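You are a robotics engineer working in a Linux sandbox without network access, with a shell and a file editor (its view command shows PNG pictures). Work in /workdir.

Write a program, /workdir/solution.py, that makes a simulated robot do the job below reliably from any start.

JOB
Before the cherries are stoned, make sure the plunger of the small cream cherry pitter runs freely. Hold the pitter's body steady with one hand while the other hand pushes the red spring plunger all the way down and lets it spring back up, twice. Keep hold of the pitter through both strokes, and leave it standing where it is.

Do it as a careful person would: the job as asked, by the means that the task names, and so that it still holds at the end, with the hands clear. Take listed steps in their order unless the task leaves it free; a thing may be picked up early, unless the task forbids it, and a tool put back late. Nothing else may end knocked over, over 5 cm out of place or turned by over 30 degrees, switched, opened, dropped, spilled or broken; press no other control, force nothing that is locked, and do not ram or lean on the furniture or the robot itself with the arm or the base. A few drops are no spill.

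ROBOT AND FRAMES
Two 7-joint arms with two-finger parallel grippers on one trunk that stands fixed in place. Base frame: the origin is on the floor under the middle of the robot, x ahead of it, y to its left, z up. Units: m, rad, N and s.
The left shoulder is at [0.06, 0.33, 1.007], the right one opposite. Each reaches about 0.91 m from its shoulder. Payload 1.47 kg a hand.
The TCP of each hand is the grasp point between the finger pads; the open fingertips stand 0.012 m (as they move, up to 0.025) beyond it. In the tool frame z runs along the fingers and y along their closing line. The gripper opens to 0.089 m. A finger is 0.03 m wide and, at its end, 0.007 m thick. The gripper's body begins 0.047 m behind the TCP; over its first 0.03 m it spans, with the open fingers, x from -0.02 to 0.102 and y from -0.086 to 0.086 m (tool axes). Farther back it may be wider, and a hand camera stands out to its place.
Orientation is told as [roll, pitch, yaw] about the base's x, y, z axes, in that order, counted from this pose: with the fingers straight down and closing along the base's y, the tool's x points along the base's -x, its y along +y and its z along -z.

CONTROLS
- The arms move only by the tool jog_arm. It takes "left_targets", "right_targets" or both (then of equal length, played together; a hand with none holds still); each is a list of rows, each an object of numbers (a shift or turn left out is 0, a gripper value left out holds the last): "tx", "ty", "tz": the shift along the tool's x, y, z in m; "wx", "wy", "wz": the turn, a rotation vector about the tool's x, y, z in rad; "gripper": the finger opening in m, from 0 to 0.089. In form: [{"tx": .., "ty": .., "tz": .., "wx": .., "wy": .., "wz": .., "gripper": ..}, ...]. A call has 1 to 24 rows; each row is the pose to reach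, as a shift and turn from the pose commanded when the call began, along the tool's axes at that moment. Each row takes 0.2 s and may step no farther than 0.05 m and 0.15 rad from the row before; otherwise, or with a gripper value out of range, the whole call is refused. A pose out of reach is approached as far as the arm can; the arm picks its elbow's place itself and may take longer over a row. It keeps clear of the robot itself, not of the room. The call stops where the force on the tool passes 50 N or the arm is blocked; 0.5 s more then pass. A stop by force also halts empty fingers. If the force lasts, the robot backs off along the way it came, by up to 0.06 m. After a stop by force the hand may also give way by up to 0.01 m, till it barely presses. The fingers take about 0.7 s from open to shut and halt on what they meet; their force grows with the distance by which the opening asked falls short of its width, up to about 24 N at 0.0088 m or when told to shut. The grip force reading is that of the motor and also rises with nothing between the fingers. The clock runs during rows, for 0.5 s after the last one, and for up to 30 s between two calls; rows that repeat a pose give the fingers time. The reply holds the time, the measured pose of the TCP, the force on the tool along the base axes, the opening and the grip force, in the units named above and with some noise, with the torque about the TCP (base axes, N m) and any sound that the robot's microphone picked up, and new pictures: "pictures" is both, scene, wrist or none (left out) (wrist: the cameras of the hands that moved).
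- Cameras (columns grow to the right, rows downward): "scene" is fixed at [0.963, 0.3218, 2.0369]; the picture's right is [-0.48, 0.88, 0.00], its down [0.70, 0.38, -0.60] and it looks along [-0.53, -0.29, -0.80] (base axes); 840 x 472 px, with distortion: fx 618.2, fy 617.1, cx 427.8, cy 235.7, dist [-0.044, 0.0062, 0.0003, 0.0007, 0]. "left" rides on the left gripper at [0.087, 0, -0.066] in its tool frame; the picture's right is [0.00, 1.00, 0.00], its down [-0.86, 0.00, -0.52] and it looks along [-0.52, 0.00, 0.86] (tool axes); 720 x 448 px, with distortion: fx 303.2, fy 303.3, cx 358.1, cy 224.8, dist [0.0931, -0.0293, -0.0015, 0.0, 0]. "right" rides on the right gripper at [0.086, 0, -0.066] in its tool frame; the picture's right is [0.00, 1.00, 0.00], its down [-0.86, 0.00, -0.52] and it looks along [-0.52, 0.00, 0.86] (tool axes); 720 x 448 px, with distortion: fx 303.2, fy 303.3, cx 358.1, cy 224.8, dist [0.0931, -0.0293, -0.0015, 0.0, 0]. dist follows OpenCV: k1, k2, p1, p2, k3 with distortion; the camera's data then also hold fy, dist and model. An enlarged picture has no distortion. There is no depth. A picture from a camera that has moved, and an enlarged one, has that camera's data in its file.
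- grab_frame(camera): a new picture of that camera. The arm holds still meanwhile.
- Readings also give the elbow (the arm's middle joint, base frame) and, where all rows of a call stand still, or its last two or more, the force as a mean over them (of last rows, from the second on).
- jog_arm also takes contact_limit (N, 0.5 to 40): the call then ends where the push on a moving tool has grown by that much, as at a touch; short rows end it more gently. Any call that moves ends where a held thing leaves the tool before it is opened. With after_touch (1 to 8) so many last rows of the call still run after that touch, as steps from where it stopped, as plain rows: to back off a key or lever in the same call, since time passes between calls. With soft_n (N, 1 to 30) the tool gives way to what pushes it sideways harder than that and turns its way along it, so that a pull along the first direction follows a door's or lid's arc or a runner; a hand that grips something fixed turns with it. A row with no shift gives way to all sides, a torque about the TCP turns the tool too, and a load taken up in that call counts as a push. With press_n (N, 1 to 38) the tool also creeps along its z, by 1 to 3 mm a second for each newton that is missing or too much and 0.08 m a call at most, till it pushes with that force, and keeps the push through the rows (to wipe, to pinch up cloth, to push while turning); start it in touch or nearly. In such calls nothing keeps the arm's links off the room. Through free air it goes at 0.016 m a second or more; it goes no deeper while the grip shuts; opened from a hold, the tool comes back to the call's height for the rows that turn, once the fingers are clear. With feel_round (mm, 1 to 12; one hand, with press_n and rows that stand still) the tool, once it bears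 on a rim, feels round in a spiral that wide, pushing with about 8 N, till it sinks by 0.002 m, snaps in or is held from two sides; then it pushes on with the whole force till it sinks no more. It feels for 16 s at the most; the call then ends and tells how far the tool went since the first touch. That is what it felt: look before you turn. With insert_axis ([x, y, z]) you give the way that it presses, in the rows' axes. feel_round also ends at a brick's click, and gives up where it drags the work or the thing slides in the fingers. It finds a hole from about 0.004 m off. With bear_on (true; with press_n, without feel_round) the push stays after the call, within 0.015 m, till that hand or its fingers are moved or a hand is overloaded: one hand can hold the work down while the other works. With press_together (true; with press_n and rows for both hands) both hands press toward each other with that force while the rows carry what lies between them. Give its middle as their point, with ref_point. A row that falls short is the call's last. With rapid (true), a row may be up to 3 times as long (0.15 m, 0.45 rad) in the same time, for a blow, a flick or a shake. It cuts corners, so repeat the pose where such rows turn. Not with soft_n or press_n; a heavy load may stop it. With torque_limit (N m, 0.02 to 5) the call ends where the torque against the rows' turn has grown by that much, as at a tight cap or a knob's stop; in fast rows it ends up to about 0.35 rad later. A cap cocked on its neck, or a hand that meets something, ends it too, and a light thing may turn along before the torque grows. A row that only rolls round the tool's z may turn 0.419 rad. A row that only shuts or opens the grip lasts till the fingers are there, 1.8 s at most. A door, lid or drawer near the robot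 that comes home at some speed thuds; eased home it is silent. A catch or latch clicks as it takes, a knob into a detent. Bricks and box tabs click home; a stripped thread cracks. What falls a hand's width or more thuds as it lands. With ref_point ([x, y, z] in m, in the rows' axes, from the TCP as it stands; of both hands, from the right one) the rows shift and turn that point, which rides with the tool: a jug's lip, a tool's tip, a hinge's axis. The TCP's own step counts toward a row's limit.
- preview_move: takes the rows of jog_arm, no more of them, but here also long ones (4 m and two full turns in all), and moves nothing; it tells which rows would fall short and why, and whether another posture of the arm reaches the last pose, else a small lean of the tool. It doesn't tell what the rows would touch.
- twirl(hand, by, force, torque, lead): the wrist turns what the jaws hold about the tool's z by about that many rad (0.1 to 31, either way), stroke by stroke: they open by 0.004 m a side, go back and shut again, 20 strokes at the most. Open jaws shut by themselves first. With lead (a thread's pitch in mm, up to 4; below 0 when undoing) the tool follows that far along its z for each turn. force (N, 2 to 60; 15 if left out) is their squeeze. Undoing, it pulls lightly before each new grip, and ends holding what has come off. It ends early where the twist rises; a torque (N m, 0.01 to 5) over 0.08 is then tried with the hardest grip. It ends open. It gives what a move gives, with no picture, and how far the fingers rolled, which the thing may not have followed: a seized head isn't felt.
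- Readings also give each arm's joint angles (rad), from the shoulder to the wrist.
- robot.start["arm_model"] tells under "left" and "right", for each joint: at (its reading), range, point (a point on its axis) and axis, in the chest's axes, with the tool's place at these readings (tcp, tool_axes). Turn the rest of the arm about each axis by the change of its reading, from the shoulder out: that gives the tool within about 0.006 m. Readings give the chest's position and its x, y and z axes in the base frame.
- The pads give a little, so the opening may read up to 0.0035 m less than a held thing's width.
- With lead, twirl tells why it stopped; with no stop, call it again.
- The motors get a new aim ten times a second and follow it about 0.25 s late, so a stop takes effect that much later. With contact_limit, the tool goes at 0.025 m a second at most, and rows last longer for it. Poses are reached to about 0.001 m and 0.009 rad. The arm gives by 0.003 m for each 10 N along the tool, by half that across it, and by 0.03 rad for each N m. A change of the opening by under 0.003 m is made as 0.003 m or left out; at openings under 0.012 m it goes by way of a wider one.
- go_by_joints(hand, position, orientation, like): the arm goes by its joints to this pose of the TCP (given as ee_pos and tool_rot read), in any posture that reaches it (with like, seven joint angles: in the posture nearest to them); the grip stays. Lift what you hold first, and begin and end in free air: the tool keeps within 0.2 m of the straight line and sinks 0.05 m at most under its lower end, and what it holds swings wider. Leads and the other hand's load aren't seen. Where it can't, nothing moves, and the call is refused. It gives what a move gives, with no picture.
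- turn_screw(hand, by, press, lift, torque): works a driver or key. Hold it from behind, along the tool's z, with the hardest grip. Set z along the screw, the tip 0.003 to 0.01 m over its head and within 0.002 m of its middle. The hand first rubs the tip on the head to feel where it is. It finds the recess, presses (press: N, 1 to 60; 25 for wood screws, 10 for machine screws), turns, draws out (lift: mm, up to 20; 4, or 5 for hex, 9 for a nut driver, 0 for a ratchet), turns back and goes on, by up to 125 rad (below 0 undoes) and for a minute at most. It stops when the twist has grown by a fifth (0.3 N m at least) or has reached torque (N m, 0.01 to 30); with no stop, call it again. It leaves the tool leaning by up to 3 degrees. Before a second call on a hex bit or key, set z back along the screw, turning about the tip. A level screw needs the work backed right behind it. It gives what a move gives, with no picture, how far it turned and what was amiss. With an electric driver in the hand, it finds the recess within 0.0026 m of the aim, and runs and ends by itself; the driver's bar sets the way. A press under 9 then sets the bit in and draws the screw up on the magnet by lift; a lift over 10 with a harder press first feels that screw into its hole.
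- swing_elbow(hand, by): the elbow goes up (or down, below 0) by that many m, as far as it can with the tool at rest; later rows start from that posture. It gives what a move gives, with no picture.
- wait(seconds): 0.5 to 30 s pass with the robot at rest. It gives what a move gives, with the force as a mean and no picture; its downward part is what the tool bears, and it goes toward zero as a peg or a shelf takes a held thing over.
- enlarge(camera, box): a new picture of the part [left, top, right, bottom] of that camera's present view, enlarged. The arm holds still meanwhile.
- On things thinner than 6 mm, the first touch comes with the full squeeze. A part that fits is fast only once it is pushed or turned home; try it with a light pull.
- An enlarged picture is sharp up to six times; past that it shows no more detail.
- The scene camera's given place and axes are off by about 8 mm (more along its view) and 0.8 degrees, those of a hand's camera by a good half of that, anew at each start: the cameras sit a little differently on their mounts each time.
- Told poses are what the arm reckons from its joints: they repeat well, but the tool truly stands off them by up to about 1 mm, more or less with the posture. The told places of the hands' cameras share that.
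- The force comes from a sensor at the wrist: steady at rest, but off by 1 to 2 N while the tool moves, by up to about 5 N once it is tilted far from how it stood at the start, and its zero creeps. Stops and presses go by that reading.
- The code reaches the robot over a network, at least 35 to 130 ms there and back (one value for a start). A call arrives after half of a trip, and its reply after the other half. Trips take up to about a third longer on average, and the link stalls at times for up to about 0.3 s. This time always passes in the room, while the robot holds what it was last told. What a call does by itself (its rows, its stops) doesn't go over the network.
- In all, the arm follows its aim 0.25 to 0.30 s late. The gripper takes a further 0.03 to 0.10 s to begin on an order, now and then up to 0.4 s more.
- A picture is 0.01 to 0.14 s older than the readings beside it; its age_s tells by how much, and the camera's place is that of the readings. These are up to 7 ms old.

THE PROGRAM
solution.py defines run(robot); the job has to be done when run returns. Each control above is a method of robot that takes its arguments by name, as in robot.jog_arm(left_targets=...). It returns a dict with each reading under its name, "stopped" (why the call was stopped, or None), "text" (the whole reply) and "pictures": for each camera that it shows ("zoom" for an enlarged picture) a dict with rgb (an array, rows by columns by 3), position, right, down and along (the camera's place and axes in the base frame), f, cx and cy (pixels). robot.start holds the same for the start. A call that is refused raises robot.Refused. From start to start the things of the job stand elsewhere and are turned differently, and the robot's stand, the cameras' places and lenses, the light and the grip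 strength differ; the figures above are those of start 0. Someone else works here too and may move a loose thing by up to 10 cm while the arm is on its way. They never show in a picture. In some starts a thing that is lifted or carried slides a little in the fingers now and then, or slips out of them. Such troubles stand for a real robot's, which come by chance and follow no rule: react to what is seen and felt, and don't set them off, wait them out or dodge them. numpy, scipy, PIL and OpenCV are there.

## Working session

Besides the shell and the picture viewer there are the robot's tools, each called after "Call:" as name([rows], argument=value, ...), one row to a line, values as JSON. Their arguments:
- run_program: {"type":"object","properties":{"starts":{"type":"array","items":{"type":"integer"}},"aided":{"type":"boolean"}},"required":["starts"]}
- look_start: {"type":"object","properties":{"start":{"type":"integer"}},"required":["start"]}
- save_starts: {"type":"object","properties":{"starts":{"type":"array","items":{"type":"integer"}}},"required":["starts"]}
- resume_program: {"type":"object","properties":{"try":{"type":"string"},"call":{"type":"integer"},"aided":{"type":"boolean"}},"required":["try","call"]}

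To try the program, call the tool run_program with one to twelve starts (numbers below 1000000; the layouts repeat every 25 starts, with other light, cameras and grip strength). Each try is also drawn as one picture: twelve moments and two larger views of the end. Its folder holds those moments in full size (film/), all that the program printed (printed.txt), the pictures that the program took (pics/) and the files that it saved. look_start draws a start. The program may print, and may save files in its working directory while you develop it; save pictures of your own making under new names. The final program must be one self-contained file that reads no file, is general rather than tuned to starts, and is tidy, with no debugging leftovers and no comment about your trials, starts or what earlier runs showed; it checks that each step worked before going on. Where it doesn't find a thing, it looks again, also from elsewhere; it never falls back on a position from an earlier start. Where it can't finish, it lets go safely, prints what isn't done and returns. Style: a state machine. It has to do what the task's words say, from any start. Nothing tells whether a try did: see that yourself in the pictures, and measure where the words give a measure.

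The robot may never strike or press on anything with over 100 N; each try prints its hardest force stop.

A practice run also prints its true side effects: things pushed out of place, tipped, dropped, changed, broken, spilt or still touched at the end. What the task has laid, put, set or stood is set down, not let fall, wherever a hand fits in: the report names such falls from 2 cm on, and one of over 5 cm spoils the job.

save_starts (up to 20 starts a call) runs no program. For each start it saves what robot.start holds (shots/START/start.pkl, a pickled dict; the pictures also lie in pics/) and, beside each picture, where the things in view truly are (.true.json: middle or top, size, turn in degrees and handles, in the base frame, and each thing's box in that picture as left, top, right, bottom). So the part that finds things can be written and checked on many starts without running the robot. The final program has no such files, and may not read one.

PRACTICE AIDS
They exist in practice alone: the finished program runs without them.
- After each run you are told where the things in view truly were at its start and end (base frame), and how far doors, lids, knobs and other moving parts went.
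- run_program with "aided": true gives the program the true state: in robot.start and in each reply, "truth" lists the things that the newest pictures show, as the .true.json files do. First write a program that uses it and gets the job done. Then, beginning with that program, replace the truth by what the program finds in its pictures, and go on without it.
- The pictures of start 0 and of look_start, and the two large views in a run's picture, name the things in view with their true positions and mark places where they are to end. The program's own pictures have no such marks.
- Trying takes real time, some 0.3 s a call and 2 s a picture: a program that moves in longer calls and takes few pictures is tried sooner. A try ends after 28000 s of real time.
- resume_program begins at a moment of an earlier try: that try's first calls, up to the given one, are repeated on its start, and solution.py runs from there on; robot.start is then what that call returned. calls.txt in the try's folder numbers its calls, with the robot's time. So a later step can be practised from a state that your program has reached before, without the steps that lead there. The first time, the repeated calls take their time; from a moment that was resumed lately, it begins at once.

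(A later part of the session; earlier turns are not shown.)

Call:
run_program(starts=[145])

```text
start 145: the program ran to its end; ended at 68 s after 49 calls; force stops 0; side effects: none; picture: runs/013_start145/film.png
truly, at the start (base frame, m): cherry pitter middle [0.589, -0.116, 0.969], turned 90.0 degrees; pitter plunger middle [0.6, -0.116, 1.096], slid to -0.0 (shut 0.0, open 0.066); gas key middle [0.58, -0.25, 1.262], slid to -0.0 (shut 0.0, open 0.002); seltzer maker middle [0.545, -0.25, 1.08], turned 90.0 degrees; pecan sheller lever middle [0.528, 0.23, 1.082], turned to 80.0 degrees (shut 0.0, open 80.0); sealing collar middle [0.584, -0.25, 1.198], slid to 0.0006 (shut 0.0, open 0.037)
truly, at the end (base frame, m): cherry pitter middle [0.589, -0.116, 0.969], turned 90.0 degrees; pitter plunger middle [0.6, -0.116, 1.096], slid to -0.0 (shut 0.0, open 0.066); seltzer maker middle [0.545, -0.25, 1.08], turned 90.0 degrees; sealing collar middle [0.584, -0.25, 1.198], slid to 0.0006 (shut 0.0, open 0.037); gas key middle [0.58, -0.25, 1.262], slid to -0.0 (shut 0.0, open 0.002); pecan sheller lever middle [0.528, 0.23, 1.082], turned to 80.0 degrees (shut 0.0, open 80.0); ice crusher crank middle [0.57, -0.467, 1.129], turned to -0.0 degrees (shut 0.0, open 360.0)
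truly, parts that move: pitter plunger slides from 0 (shut) to 66 (open) mm: -0 at the start, -0 to 66 on the way, -0 at the end; gas key slides from 0 (shut) to 2 (open) mm: -0 at the start, -0 to -0 on the way, -0 at the end; pecan sheller lever turns from 0 (shut) to 80 (open) degrees: 80 at the start, 80 to 80 on the way, 80 at the end; sealing collar slides from 0 (shut) to 37 (open) mm: 0.6 at the start, 0.6 to 0.6 on the way, 0.6 at the end; ice crusher crank turns from 0 (shut) to 360 (open) degrees: -0 at the start, -0 to -0 on the way, -0 at the end
The knob is at [ 0.6   -0.116  1.122], turned by 0 degrees; the right hand holds.
Stroke 1: the knob went down by 0.067 m under 11 N.
Stroke 1: the knob sprang back to within 0.002 m.
Stroke 2: the knob went down by 0.067 m under 11 N.
Stroke 2: the knob sprang back to within 0.001 m.
Done: the plunger runs freely and the pitter stands where it stood.
```

View /workdir/runs/013_start145/film.png

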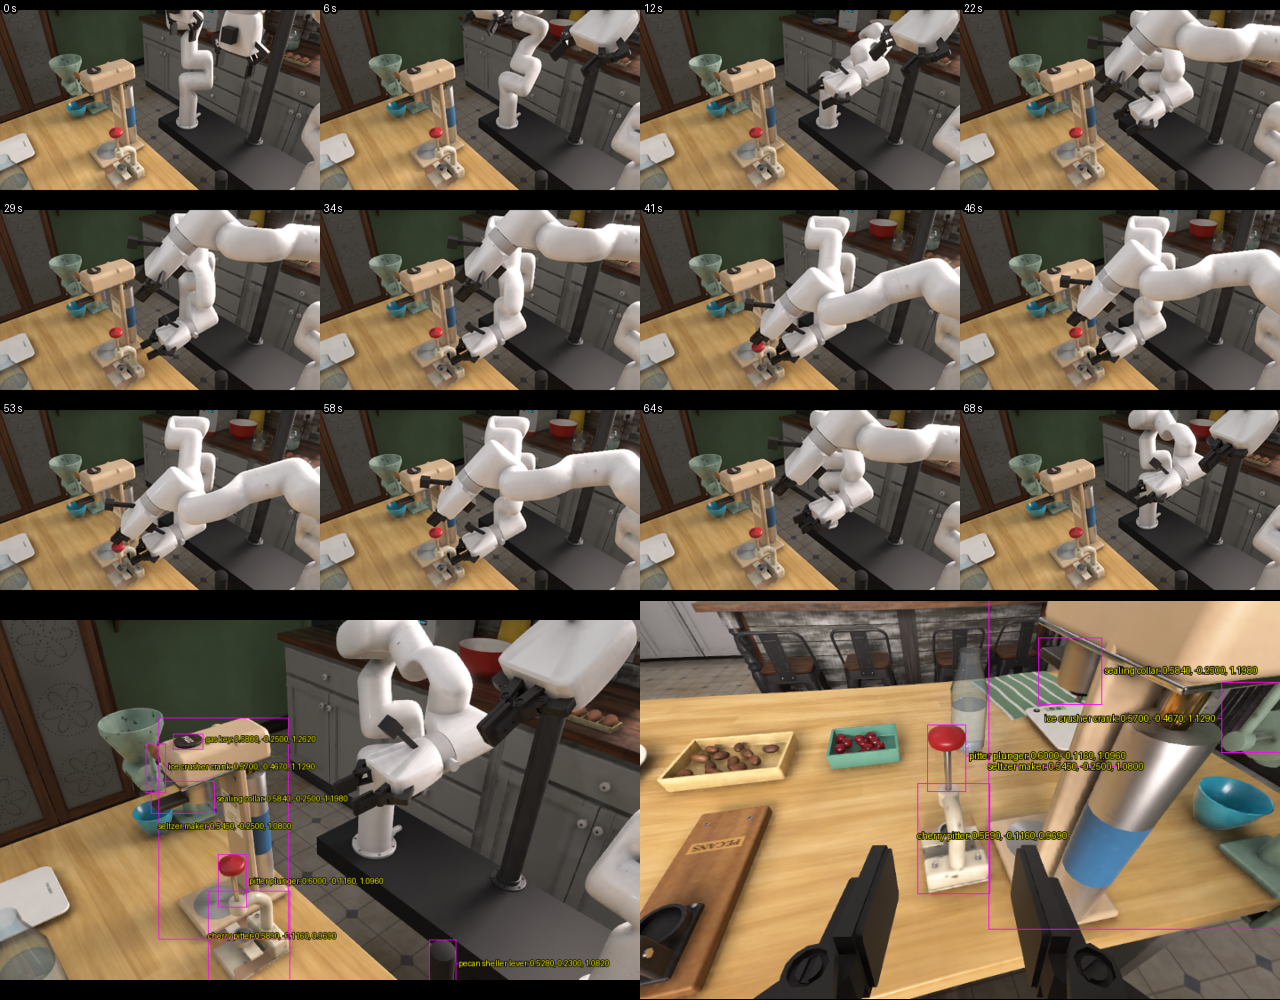

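```bash
cd /workdir && cp solution.py v1.py; cat runs/013_start145/calls.txt | tr '\n' ';'; ls runs/013_start145/pics runs/013_start145/film
```

```text
1 3.0 s jog_arm;2 6.0 s jog_arm;3 7.1 s swing_elbow;4 7.1 s grab_frame;5 8.7 s swing_elbow;6 8.7 s grab_frame;7 9.8 s jog_arm;8 9.9 s grab_frame;9 10.0 s grab_frame;10 12.1 s jog_arm;11 14.1 s swing_elbow;12 17.1 s jog_arm;13 21.9 s jog_arm;14 21.9 s grab_frame;15 22.0 s grab_frame;16 22.2 s grab_frame;17 22.3 s grab_frame;18 23.8 s jog_arm;19 28.9 s jog_arm;20 28.9 s grab_frame;21 31.8 s jog_arm;22 31.9 s grab_frame;23 34.3 s jog_arm;24 36.7 s jog_arm;25 36.8 s grab_frame;26 39.0 s jog_arm;27 41.2 s jog_arm;28 42.0 s jog_arm;29 42.8 s jog_arm;30 43.6 s jog_arm;31 44.6 s jog_arm;32 46.2 s jog_arm;33 48.5 s jog_arm;34 48.5 s grab_frame;35 50.9 s jog_arm;36 53.1 s jog_arm;37 53.9 s jog_arm;38 54.7 s jog_arm;39 55.5 s jog_arm;40 56.8 s jog_arm;41 58.5 s jog_arm;42 60.0 s jog_arm;43 60.1 s grab_frame;44 61.9 s jog_arm;45 62.9 s jog_arm;46 64.3 s jog_arm;47 64.3 s grab_frame;48 65.6 s jog_arm;49 67.9 s jog_arm;runs/013_start145/film:
00_0s.png
01_6s.png
02_12s.png
03_22s.png
04_29s.png
05_34s.png
06_41s.png
07_46s.png
08_53s.png
09_58s.png
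10_64s.png
11_68s.png

runs/013_start145/pics:
000_left.json
000_left.png
000_right.json
000_right.png
000_scene.json
000_scene.png
005_left.json
005_left.png
007_right.json
007_right.png
009_left.json
009_left.png
010_right.json
010_right.png
017_left.json
017_left.png
018_right.json
018_right.png
019_left.json
019_left.png
020_left.json
020_left.png
024_left.json
024_left.png
026_left.json
026_left.png
030_left.json
030_left.png
041_left.json
041_left.png
052_left.json
052_left.png
057_left.json
057_left.png
```

Call:
run_program(starts=[126,143,127,144,129,135,128,130,131,134,137,138])

```text
start 126: the program ran to its end; ended at 66 s after 49 calls; force stops 0; side effects: none; picture: runs/014_start126/film.png
truly, at the start (base frame, m): cherry pitter middle [0.639, -0.1, 0.969], turned 90.0 degrees; pitter plunger middle [0.65, -0.1, 1.096], slid to -0.0 (shut 0.0, open 0.066); seltzer maker middle [0.595, -0.25, 1.08], turned 90.0 degrees; gas key middle [0.63, -0.25, 1.262], slid to -0.0 (shut 0.0, open 0.002); sealing collar middle [0.634, -0.25, 1.198], slid to 0.0006 (shut 0.0, open 0.037); pecan sheller lever middle [0.578, 0.23, 1.082], turned to 80.0 degrees (shut 0.0, open 80.0)
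truly, at the end (base frame, m): cherry pitter middle [0.64, -0.1, 0.969], turned 90.0 degrees; pitter plunger middle [0.65, -0.1, 1.096], slid to -0.0 (shut 0.0, open 0.066); seltzer maker middle [0.595, -0.25, 1.08], turned 90.0 degrees; sealing collar middle [0.634, -0.25, 1.198], slid to 0.0006 (shut 0.0, open 0.037); pecan sheller lever middle [0.578, 0.23, 1.082], turned to 80.0 degrees (shut 0.0, open 80.0); gas key middle [0.63, -0.25, 1.262], slid to -0.0 (shut 0.0, open 0.002)
truly, parts that move: pitter plunger slides from 0 (shut) to 66 (open) mm: -0 at the start, -0 to 66 on the way, -0 at the end; gas key slides from 0 (shut) to 2 (open) mm: -0 at the start, -0 to -0 on the way, -0 at the end; sealing collar slides from 0 (shut) to 37 (open) mm: 0.6 at the start, 0.6 to 0.6 on the way, 0.6 at the end; pecan sheller lever turns from 0 (shut) to 80 (open) degrees: 80 at the start, 80 to 80 on the way, 80 at the end; ice crusher crank turns from 0 (shut) to 360 (open) degrees: -0 at the start, -0 to -0 on the way, -0 at the end
The knob is at [ 0.652 -0.101  1.12 ], turned by 0 degrees; the right hand holds.
Stroke 1: the knob went down by 0.066 m under 11 N.
Stroke 1: the knob sprang back to within 0.000 m.
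Stroke 2: the knob went down by 0.066 m under 12 N.
Stroke 2: the knob sprang back to within 0.001 m.
Done: the plunger runs freely and the pitter stands where it stood.

start 143: the program ran to its end; ended at 69 s after 49 calls; force stops 0; side effects: none; picture: runs/014_start143/film.png
truly, at the start (base frame, m): cherry pitter middle [0.639, 0.071, 0.969], turned 90.0 degrees; pitter plunger middle [0.65, 0.071, 1.096], slid to -0.0 (shut 0.0, open 0.066); pecan sheller lever middle [0.578, 0.18, 1.082], turned to 80.0 degrees (shut 0.0, open 80.0); seltzer maker middle [0.595, -0.3, 1.08], turned 90.0 degrees; gas key middle [0.63, -0.3, 1.262], slid to -0.0 (shut 0.0, open 0.002); sealing collar middle [0.634, -0.3, 1.198], slid to 0.0006 (shut 0.0, open 0.037)
truly, at the end (base frame, m): cherry pitter middle [0.639, 0.073, 0.969], turned 90.0 degrees; pitter plunger middle [0.65, 0.073, 1.096], slid to -0.0 (shut 0.0, open 0.066); pecan sheller lever middle [0.578, 0.18, 1.082], turned to 80.0 degrees (shut 0.0, open 80.0); gas key middle [0.63, -0.3, 1.262], slid to -0.0 (shut 0.0, open 0.002); sealing collar middle [0.634, -0.3, 1.198], slid to 0.0006 (shut 0.0, open 0.037); seltzer maker middle [0.595, -0.3, 1.08], turned 90.0 degrees; pecan sheller middle [0.67, 0.18, 0.937], turned 90.0 degrees
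truly, parts that move: pitter plunger slides from 0 (shut) to 66 (open) mm: -0 at the start, -0 to 66 on the way, -0 at the end; pecan sheller lever turns from 0 (shut) to 80 (open) degrees: 80 at the start, 80 to 80 on the way, 80 at the end; gas key slides from 0 (shut) to 2 (open) mm: -0 at the start, -0 to -0 on the way, -0 at the end; sealing collar slides from 0 (shut) to 37 (open) mm: 0.6 at the start, 0.6 to 0.6 on the way, 0.6 at the end; citrus press lever turns from 0 (shut) to 80 (open) degrees: 80 at the start, 80 to 80 on the way, 80 at the end
The knob is at [0.651 0.072 1.122], turned by 0 degrees; the left hand holds.
Stroke 1: the knob went down by 0.067 m under 11 N.
Stroke 1: the knob sprang back to within 0.000 m.
Stroke 2: the knob went down by 0.067 m under 10 N.
Stroke 2: the knob sprang back to within 0.001 m.
Done: the plunger runs freely and the pitter stands where it stood.

start 127: the program ran to its end; ended at 76 s after 49 calls; force stops 0; side effects: none; picture: runs/014_start127/film.png
truly, at the start (base frame, m): cherry pitter middle [0.751, 0.0, 0.969], turned 90.0 degrees; pitter plunger middle [0.762, 0.0, 1.096], slid to -0.0 (shut 0.0, open 0.066); gas key middle [0.58, -0.25, 1.262], slid to -0.0 (shut 0.0, open 0.002); pecan sheller lever middle [0.528, 0.23, 1.082], turned to 80.0 degrees (shut 0.0, open 80.0); seltzer maker middle [0.545, -0.25, 1.08], turned 90.0 degrees; sealing collar middle [0.584, -0.25, 1.198], slid to 0.0006 (shut 0.0, open 0.037)
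truly, at the end (base frame, m): cherry pitter middle [0.751, 0.0, 0.969], turned 90.0 degrees; pitter plunger middle [0.762, 0.0, 1.096], slid to -0.0 (shut 0.0, open 0.066); pecan sheller lever middle [0.528, 0.23, 1.082], turned to 80.0 degrees (shut 0.0, open 80.0); seltzer maker middle [0.545, -0.25, 1.08], turned 90.0 degrees; sealing collar middle [0.584, -0.25, 1.198], slid to 0.0006 (shut 0.0, open 0.037); gas key middle [0.58, -0.25, 1.262], slid to -0.0 (shut 0.0, open 0.002); pecan sheller middle [0.62, 0.23, 0.937], turned 90.0 degrees; citrus press lever middle [0.525, 0.56, 1.232], turned to 80.0 degrees (shut 0.0, open 80.0)
truly, parts that move: pitter plunger slides from 0 (shut) to 66 (open) mm: -0 at the start, -0 to 66 on the way, -0 at the end; gas key slides from 0 (shut) to 2 (open) mm: -0 at the start, -0 to -0 on the way, -0 at the end; pecan sheller lever turns from 0 (shut) to 80 (open) degrees: 80 at the start, 80 to 80 on the way, 80 at the end; sealing collar slides from 0 (shut) to 37 (open) mm: 0.6 at the start, 0.6 to 0.6 on the way, 0.6 at the end; ice crusher crank turns from 0 (shut) to 360 (open) degrees: -0 at the start, -0 to -0 on the way, -0 at the end; citrus press lever turns from 0 (shut) to 80 (open) degrees: 80 at the start, 80 to 80 on the way, 80 at the end
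The knob is at [7.630e-01 1.000e-03 1.121e+00], turned by 0 degrees; the right hand holds.
Stroke 1: the knob went down by 0.066 m under 9 N.
Stroke 1: the knob sprang back to within 0.003 m.
Stroke 2: the knob went down by 0.066 m under 9 N.
Stroke 2: the knob sprang back to within 0.002 m.
Done: the plunger runs freely and the pitter stands where it stood.

start 144: the program ran to its end; ended at 77 s after 49 calls; force stops 0; side effects: none; picture: runs/014_start144/film.png
truly, at the start (base frame, m): cherry pitter middle [0.689, 0.122, 0.969], turned 90.0 degrees; pitter plunger middle [0.7, 0.122, 1.096], slid to -0.0 (shut 0.0, open 0.066); seltzer maker middle [0.645, -0.25, 1.08], turned 90.0 degrees; gas key middle [0.68, -0.25, 1.262], slid to -0.0 (shut 0.0, open 0.002); pecan sheller lever middle [0.628, 0.23, 1.082], turned to 80.0 degrees (shut 0.0, open 80.0)
truly, at the end (base frame, m): cherry pitter middle [0.689, 0.122, 0.969], turned 90.0 degrees; pitter plunger middle [0.699, 0.122, 1.096], slid to -0.0 (shut 0.0, open 0.066); gas key middle [0.68, -0.25, 1.262], slid to -0.0 (shut 0.0, open 0.002); pecan sheller lever middle [0.628, 0.23, 1.082], turned to 80.0 degrees (shut 0.0, open 80.0); seltzer maker middle [0.645, -0.25, 1.08], turned 90.0 degrees
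truly, parts that move: pitter plunger slides from 0 (shut) to 66 (open) mm: -0 at the start, -0 to 66 on the way, -0 at the end; gas key slides from 0 (shut) to 2 (open) mm: -0 at the start, -0 to -0 on the way, -0 at the end; pecan sheller lever turns from 0 (shut) to 80 (open) degrees: 80 at the start, 80 to 80 on the way, 80 at the end; sealing collar slides from 0 (shut) to 37 (open) mm: 0.6 at the start, 0.6 to 0.6 on the way, 0.6 at the end
The knob is at [0.702 0.122 1.121], turned by -1 degrees; the left hand holds.
Stroke 1: the knob went down by 0.066 m under 9 N.
Stroke 1: the knob sprang back to within 0.002 m.
Stroke 2: the knob went down by 0.066 m under 9 N.
Stroke 2: the knob sprang back to within 0.001 m.
Done: the plunger runs freely and the pitter stands where it stood.

start 129: the program ran to its end; ended at 70 s after 49 calls; force stops 0; side effects: none; picture: runs/014_start129/film.png
truly, at the start (base frame, m): cherry pitter middle [0.639, 0.158, 0.969], turned 90.0 degrees; pitter plunger middle [0.65, 0.158, 1.096], slid to -0.0 (shut 0.0, open 0.066); gas key middle [0.63, -0.2, 1.262], slid to -0.0 (shut 0.0, open 0.002); seltzer maker middle [0.595, -0.2, 1.08], turned 90.0 degrees; sealing collar middle [0.634, -0.2, 1.198], slid to 0.0006 (shut 0.0, open 0.037); pecan sheller lever middle [0.578, 0.28, 1.082], turned to 80.0 degrees (shut 0.0, open 80.0)
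truly, at the end (base frame, m): cherry pitter middle [0.639, 0.158, 0.969], turned 90.0 degrees; pitter plunger middle [0.65, 0.158, 1.096], slid to -0.0 (shut 0.0, open 0.066); gas key middle [0.63, -0.2, 1.262], slid to -0.0 (shut 0.0, open 0.002); pecan sheller lever middle [0.578, 0.28, 1.082], turned to 80.0 degrees (shut 0.0, open 80.0); sealing collar middle [0.634, -0.2, 1.198], slid to 0.0006 (shut 0.0, open 0.037); seltzer maker middle [0.595, -0.2, 1.08], turned 90.0 degrees; pecan sheller middle [0.67, 0.28, 0.937], turned 90.0 degrees; ice crusher crank middle [0.62, -0.417, 1.129], turned to -0.0 degrees (shut 0.0, open 360.0)
truly, parts that move: pitter plunger slides from 0 (shut) to 66 (open) mm: -0 at the start, -0 to 66 on the way, -0 at the end; gas key slides from 0 (shut) to 2 (open) mm: -0 at the start, -0 to -0 on the way, -0 at the end; sealing collar slides from 0 (shut) to 37 (open) mm: 0.6 at the start, 0.6 to 0.6 on the way, 0.6 at the end; pecan sheller lever turns from 0 (shut) to 80 (open) degrees: 80 at the start, 80 to 80 on the way, 80 at the end; ice crusher crank turns from 0 (shut) to 360 (open) degrees: -0 at the start, -0 to -0 on the way, -0 at the end
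The knob is at [0.651 0.157 1.122], turned by 0 degrees; the left hand holds.
Stroke 1: the knob went down by 0.066 m under 11 N.
Stroke 1: the knob sprang back to within 0.003 m.
Stroke 2: the knob went down by 0.066 m under 11 N.
Stroke 2: the knob sprang back to within 0.001 m.
Done: the plunger runs freely and the pitter stands where it stood.

start 135: the program ran to its end; ended at 68 s after 50 calls; force stops 0; side effects: none; picture: runs/014_start135/film.png
truly, at the start (base frame, m): cherry pitter middle [0.589, 0.093, 0.969], turned 90.0 degrees; pitter plunger middle [0.6, 0.093, 1.096], slid to -0.0 (shut 0.0, open 0.066); pecan sheller lever middle [0.528, 0.23, 1.082], turned to 80.0 degrees (shut 0.0, open 80.0); gas key middle [0.58, -0.25, 1.262], slid to -0.0 (shut 0.0, open 0.002); seltzer maker middle [0.545, -0.25, 1.08], turned 90.0 degrees; sealing collar middle [0.584, -0.25, 1.198], slid to 0.0006 (shut 0.0, open 0.037); citrus press lever middle [0.525, 0.56, 1.232], turned to 80.0 degrees (shut 0.0, open 80.0)
truly, at the end (base frame, m): cherry pitter middle [0.589, 0.093, 0.969], turned 90.0 degrees; pitter plunger middle [0.6, 0.093, 1.096], slid to -0.0 (shut 0.0, open 0.066); gas key middle [0.58, -0.25, 1.262], slid to -0.0 (shut 0.0, open 0.002); pecan sheller lever middle [0.528, 0.23, 1.082], turned to 80.0 degrees (shut 0.0, open 80.0); sealing collar middle [0.584, -0.25, 1.198], slid to 0.0006 (shut 0.0, open 0.037); seltzer maker middle [0.545, -0.25, 1.08], turned 90.0 degrees; pecan sheller middle [0.62, 0.23, 0.937], turned 90.0 degrees; ice crusher crank middle [0.57, -0.467, 1.129], turned to -0.0 degrees (shut 0.0, open 360.0)
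truly, parts that move: pitter plunger slides from 0 (shut) to 66 (open) mm: -0 at the start, -0 to 66 on the way, -0 at the end; pecan sheller lever turns from 0 (shut) to 80 (open) degrees: 80 at the start, 80 to 80 on the way, 80 at the end; gas key slides from 0 (shut) to 2 (open) mm: -0 at the start, -0 to -0 on the way, -0 at the end; sealing collar slides from 0 (shut) to 37 (open) mm: 0.6 at the start, 0.6 to 0.6 on the way, 0.6 at the end; citrus press lever turns from 0 (shut) to 80 (open) degrees: 80 at the start, 80 to 80 on the way, 80 at the end; ice crusher crank turns from 0 (shut) to 360 (open) degrees: -0 at the start, -0 to -0 on the way, -0 at the end
The knob is at [0.599 0.093 1.123], turned by 0 degrees; the left hand holds.
Stroke 1: the knob went down by 0.069 m under 10 N.
Stroke 1: the knob sprang back to within 0.001 m.
Stroke 2: the knob went down by 0.069 m under 13 N.
Stroke 2: the knob sprang back to within 0.002 m.
Done: the plunger runs freely and the pitter stands where it stood.

start 128: the program ran to its end; ended at 63 s after 49 calls; force stops 0; side effects: none; picture: runs/014_start128/film.png
truly, at the start (base frame, m): cherry pitter middle [0.584, 0.0, 0.969], turned 90.0 degrees; pitter plunger middle [0.595, 0.0, 1.096], slid to -0.0 (shut 0.0, open 0.066); seltzer maker middle [0.645, -0.25, 1.08], turned 90.0 degrees; pecan sheller lever middle [0.628, 0.23, 1.082], turned to 80.0 degrees (shut 0.0, open 80.0); gas key middle [0.68, -0.25, 1.262], slid to -0.0 (shut 0.0, open 0.002); sealing collar middle [0.684, -0.25, 1.198], slid to 0.0006 (shut 0.0, open 0.037)
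truly, at the end (base frame, m): cherry pitter middle [0.584, 0.0, 0.969], turned 90.0 degrees; pitter plunger middle [0.595, 0.0, 1.096], slid to -0.0 (shut 0.0, open 0.066); pecan sheller lever middle [0.628, 0.23, 1.082], turned to 80.0 degrees (shut 0.0, open 80.0); seltzer maker middle [0.645, -0.25, 1.08], turned 90.0 degrees; sealing collar middle [0.684, -0.25, 1.198], slid to 0.0006 (shut 0.0, open 0.037); gas key middle [0.68, -0.25, 1.262], slid to -0.0 (shut 0.0, open 0.002)
truly, parts that move: pitter plunger slides from 0 (shut) to 66 (open) mm: -0 at the start, -0 to 66 on the way, -0 at the end; pecan sheller lever turns from 0 (shut) to 80 (open) degrees: 80 at the start, 80 to 80 on the way, 80 at the end; gas key slides from 0 (shut) to 2 (open) mm: -0 at the start, -0 to -0 on the way, -0 at the end; sealing collar slides from 0 (shut) to 37 (open) mm: 0.6 at the start, 0.6 to 0.6 on the way, 0.6 at the end
The knob is at [ 0.597 -0.     1.122], turned by 0 degrees; the right hand holds.
Stroke 1: the knob went down by 0.068 m under 12 N.
Stroke 1: the knob sprang back to within 0.001 m.
Stroke 2: the knob went down by 0.067 m under 14 N.
Stroke 2: the knob sprang back to within 0.002 m.
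Done: the plunger runs freely and the pitter stands where it stood.

start 130: the program ran to its end; ended at 65 s after 49 calls; force stops 0; side effects: none; picture: runs/014_start130/film.png
truly, at the start (base frame, m): cherry pitter middle [0.611, 0.0, 0.969], turned 90.0 degrees; pitter plunger middle [0.622, 0.0, 1.096], slid to -0.0 (shut 0.0, open 0.066); seltzer maker middle [0.645, -0.25, 1.08], turned 90.0 degrees; pecan sheller lever middle [0.628, 0.23, 1.082], turned to 80.0 degrees (shut 0.0, open 80.0); gas key middle [0.68, -0.25, 1.262], slid to -0.0 (shut 0.0, open 0.002); sealing collar middle [0.684, -0.25, 1.198], slid to 0.0006 (shut 0.0, open 0.037)
truly, at the end (base frame, m): cherry pitter middle [0.611, 0.0, 0.969], turned 90.0 degrees; pitter plunger middle [0.622, 0.0, 1.096], slid to -0.0 (shut 0.0, open 0.066); pecan sheller lever middle [0.628, 0.23, 1.082], turned to 80.0 degrees (shut 0.0, open 80.0); seltzer maker middle [0.645, -0.25, 1.08], turned 90.0 degrees; sealing collar middle [0.684, -0.25, 1.198], slid to 0.0006 (shut 0.0, open 0.037); gas key middle [0.68, -0.25, 1.262], slid to -0.0 (shut 0.0, open 0.002)
truly, parts that move: pitter plunger slides from 0 (shut) to 66 (open) mm: -0 at the start, -0 to 66 on the way, -0 at the end; pecan sheller lever turns from 0 (shut) to 80 (open) degrees: 80 at the start, 80 to 80 on the way, 80 at the end; gas key slides from 0 (shut) to 2 (open) mm: -0 at the start, -0 to -0 on the way, -0 at the end; sealing collar slides from 0 (shut) to 37 (open) mm: 0.6 at the start, 0.6 to 0.6 on the way, 0.6 at the end
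The knob is at [ 6.230e-01 -1.000e-03  1.121e+00], turned by 0 degrees; the right hand holds.
Stroke 1: the knob went down by 0.066 m under 12 N.
Stroke 1: the knob sprang back to within 0.001 m.
Stroke 2: the knob went down by 0.066 m under 12 N.
Stroke 2: the knob sprang back to within 0.001 m.
Done: the plunger runs freely and the pitter stands where it stood.

start 131: the program ran to its end; ended at 67 s after 49 calls; force stops 0; side effects: none; picture: runs/014_start131/film.png
truly, at the start (base frame, m): cherry pitter middle [0.639, -0.115, 0.969], turned 90.0 degrees; pitter plunger middle [0.65, -0.115, 1.096], slid to -0.0 (shut 0.0, open 0.066); seltzer maker middle [0.595, -0.25, 1.08], turned 90.0 degrees; gas key middle [0.63, -0.25, 1.262], slid to -0.0 (shut 0.0, open 0.002); sealing collar middle [0.634, -0.25, 1.198], slid to 0.0006 (shut 0.0, open 0.037); pecan sheller lever middle [0.578, 0.23, 1.082], turned to 80.0 degrees (shut 0.0, open 80.0)
truly, at the end (base frame, m): cherry pitter middle [0.639, -0.116, 0.969], turned 90.0 degrees; pitter plunger middle [0.65, -0.116, 1.096], slid to -0.0 (shut 0.0, open 0.066); seltzer maker middle [0.595, -0.25, 1.08], turned 90.0 degrees; sealing collar middle [0.634, -0.25, 1.198], slid to 0.0006 (shut 0.0, open 0.037); gas key middle [0.63, -0.25, 1.262], slid to -0.0 (shut 0.0, open 0.002); pecan sheller lever middle [0.578, 0.23, 1.082], turned to 80.0 degrees (shut 0.0, open 80.0)
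truly, parts that move: pitter plunger slides from 0 (shut) to 66 (open) mm: -0 at the start, -0 to 66 on the way, -0 at the end; gas key slides from 0 (shut) to 2 (open) mm: -0 at the start, -0 to -0 on the way, -0 at the end; sealing collar slides from 0 (shut) to 37 (open) mm: 0.6 at the start, 0.6 to 0.6 on the way, 0.6 at the end; pecan sheller lever turns from 0 (shut) to 80 (open) degrees: 80 at the start, 80 to 80 on the way, 80 at the end; ice crusher crank turns from 0 (shut) to 360 (open) degrees: -0 at the start, -0 to -0 on the way, -0 at the end
The knob is at [ 0.651 -0.117  1.12 ], turned by 0 degrees; the right hand holds.
Stroke 1: the knob went down by 0.066 m under 11 N.
Stroke 1: the knob sprang back to within 0.001 m.
Stroke 2: the knob went down by 0.066 m under 12 N.
Stroke 2: the knob sprang back to within 0.004 m.
Done: the plunger runs freely and the pitter stands where it stood.

start 134: the program ran to its end; ended at 68 s after 50 calls; force stops 0; side effects: none; picture: runs/014_start134/film.png
truly, at the start (base frame, m): cherry pitter middle [0.589, -0.047, 0.969], turned 90.0 degrees; pitter plunger middle [0.6, -0.047, 1.096], slid to -0.0 (shut 0.0, open 0.066); gas key middle [0.58, -0.2, 1.262], slid to -0.0 (shut 0.0, open 0.002); seltzer maker middle [0.545, -0.2, 1.08], turned 90.0 degrees; sealing collar middle [0.584, -0.2, 1.198], slid to 0.0006 (shut 0.0, open 0.037); pecan sheller lever middle [0.528, 0.28, 1.082], turned to 80.0 degrees (shut 0.0, open 80.0); ice crusher crank middle [0.57, -0.417, 1.129], turned to -0.0 degrees (shut 0.0, open 360.0)
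truly, at the end (base frame, m): cherry pitter middle [0.59, -0.047, 0.969], turned 90.0 degrees; pitter plunger middle [0.6, -0.047, 1.096], slid to -0.0 (shut 0.0, open 0.066); seltzer maker middle [0.545, -0.2, 1.08], turned 90.0 degrees; sealing collar middle [0.584, -0.2, 1.198], slid to 0.0006 (shut 0.0, open 0.037); gas key middle [0.58, -0.2, 1.262], slid to -0.0 (shut 0.0, open 0.002); pecan sheller lever middle [0.528, 0.28, 1.082], turned to 80.0 degrees (shut 0.0, open 80.0); ice crusher crank middle [0.57, -0.417, 1.129], turned to -0.0 degrees (shut 0.0, open 360.0)
truly, parts that move: pitter plunger slides from 0 (shut) to 66 (open) mm: -0 at the start, -0 to 66 on the way, -0 at the end; gas key slides from 0 (shut) to 2 (open) mm: -0 at the start, -0 to -0 on the way, -0 at the end; sealing collar slides from 0 (shut) to 37 (open) mm: 0.6 at the start, 0.6 to 0.6 on the way, 0.6 at the end; pecan sheller lever turns from 0 (shut) to 80 (open) degrees: 80 at the start, 80 to 80 on the way, 80 at the end; ice crusher crank turns from 0 (shut) to 360 (open) degrees: -0 at the start, -0 to -0 on the way, -0 at the end
The knob is at [ 0.6   -0.047  1.123], turned by -1 degrees; the right hand holds.
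Stroke 1: the knob went down by 0.069 m under 10 N.
Stroke 1: the knob sprang back to within 0.001 m.
Stroke 2: the knob went down by 0.069 m under 13 N.
Stroke 2: the knob sprang back to within 0.000 m.
Done: the plunger runs freely and the pitter stands where it stood.

start 137: the program ran to its end; ended at 63 s after 49 calls; force stops 0; side effects: none; picture: runs/014_start137/film.png
truly, at the start (base frame, m): cherry pitter middle [0.544, 0.0, 0.969], turned 90.0 degrees; pitter plunger middle [0.555, 0.0, 1.096], slid to -0.0 (shut 0.0, open 0.066); seltzer maker middle [0.595, -0.25, 1.08], turned 90.0 degrees; gas key middle [0.63, -0.25, 1.262], slid to -0.0 (shut 0.0, open 0.002); pecan sheller lever middle [0.578, 0.23, 1.082], turned to 80.0 degrees (shut 0.0, open 80.0); sealing collar middle [0.634, -0.25, 1.198], slid to 0.0006 (shut 0.0, open 0.037)
truly, at the end (base frame, m): cherry pitter middle [0.544, 0.0, 0.969], turned 90.0 degrees; pitter plunger middle [0.555, 0.0, 1.096], slid to -0.0 (shut 0.0, open 0.066); pecan sheller lever middle [0.578, 0.23, 1.082], turned to 80.0 degrees (shut 0.0, open 80.0); seltzer maker middle [0.595, -0.25, 1.08], turned 90.0 degrees; sealing collar middle [0.634, -0.25, 1.198], slid to 0.0006 (shut 0.0, open 0.037); gas key middle [0.63, -0.25, 1.262], slid to -0.0 (shut 0.0, open 0.002); pecan sheller middle [0.67, 0.23, 0.937], turned 90.0 degrees
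truly, parts that move: pitter plunger slides from 0 (shut) to 66 (open) mm: -0 at the start, -0 to 66 on the way, -0 at the end; gas key slides from 0 (shut) to 2 (open) mm: -0 at the start, -0 to -0 on the way, -0 at the end; pecan sheller lever turns from 0 (shut) to 80 (open) degrees: 80 at the start, 80 to 80 on the way, 80 at the end; sealing collar slides from 0 (shut) to 37 (open) mm: 0.6 at the start, 0.6 to 0.6 on the way, 0.6 at the end; citrus press lever turns from 0 (shut) to 80 (open) degrees: 80 at the start, 80 to 80 on the way, 80 at the end; ice crusher crank turns from 0 (shut) to 360 (open) degrees: -0 at the start, -0 to -0 on the way, -0 at the end
The knob is at [0.556 0.    1.121], turned by -1 degrees; the right hand holds.
Stroke 1: the knob went down by 0.066 m under 13 N.
Stroke 1: the knob sprang back to within 0.000 m.
Stroke 2: the knob went down by 0.067 m under 12 N.
Stroke 2: the knob sprang back to within 0.001 m.
Done: the plunger runs freely and the pitter stands where it stood.

start 138: the program ran to its end; ended at 66 s after 50 calls; force stops 0; side effects: none; picture: runs/014_start138/film.png
truly, at the start (base frame, m): cherry pitter middle [0.639, 0.116, 0.969], turned 90.0 degrees; pitter plunger middle [0.65, 0.116, 1.096], slid to -0.0 (shut 0.0, open 0.066); pecan sheller lever middle [0.578, 0.23, 1.082], turned to 80.0 degrees (shut 0.0, open 80.0); seltzer maker middle [0.595, -0.25, 1.08], turned 90.0 degrees; gas key middle [0.63, -0.25, 1.262], slid to -0.0 (shut 0.0, open 0.002); sealing collar middle [0.634, -0.25, 1.198], slid to 0.0006 (shut 0.0, open 0.037); citrus press lever middle [0.575, 0.56, 1.232], turned to 80.0 degrees (shut 0.0, open 80.0)
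truly, at the end (base frame, m): cherry pitter middle [0.639, 0.116, 0.969], turned 90.0 degrees; pitter plunger middle [0.65, 0.116, 1.096], slid to -0.0 (shut 0.0, open 0.066); gas key middle [0.63, -0.25, 1.262], slid to -0.0 (shut 0.0, open 0.002); pecan sheller lever middle [0.578, 0.23, 1.082], turned to 80.0 degrees (shut 0.0, open 80.0); sealing collar middle [0.634, -0.25, 1.198], slid to 0.0006 (shut 0.0, open 0.037); seltzer maker middle [0.595, -0.25, 1.08], turned 90.0 degrees; pecan sheller middle [0.67, 0.23, 0.937], turned 90.0 degrees
truly, parts that move: pitter plunger slides from 0 (shut) to 66 (open) mm: -0 at the start, -0 to 66 on the way, -0 at the end; pecan sheller lever turns from 0 (shut) to 80 (open) degrees: 80 at the start, 80 to 80 on the way, 80 at the end; gas key slides from 0 (shut) to 2 (open) mm: -0 at the start, -0 to -0 on the way, -0 at the end; sealing collar slides from 0 (shut) to 37 (open) mm: 0.6 at the start, 0.6 to 0.6 on the way, 0.6 at the end; citrus press lever turns from 0 (shut) to 80 (open) degrees: 80 at the start, 80 to 80 on the way, 80 at the end; ice crusher crank turns from 0 (shut) to 360 (open) degrees: -0 at the start, -0 to -0 on the way, -0 at the end
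The knob is at [0.653 0.117 1.121], turned by 1 degrees; the left hand holds.
Stroke 1: the knob went down by 0.068 m under 10 N.
Stroke 1: the knob sprang back to within 0.001 m.
Stroke 2: the knob went down by 0.068 m under 13 N.
Stroke 2: the knob sprang back to within 0.000 m.
Done: the plunger runs freely and the pitter stands where it stood.
```

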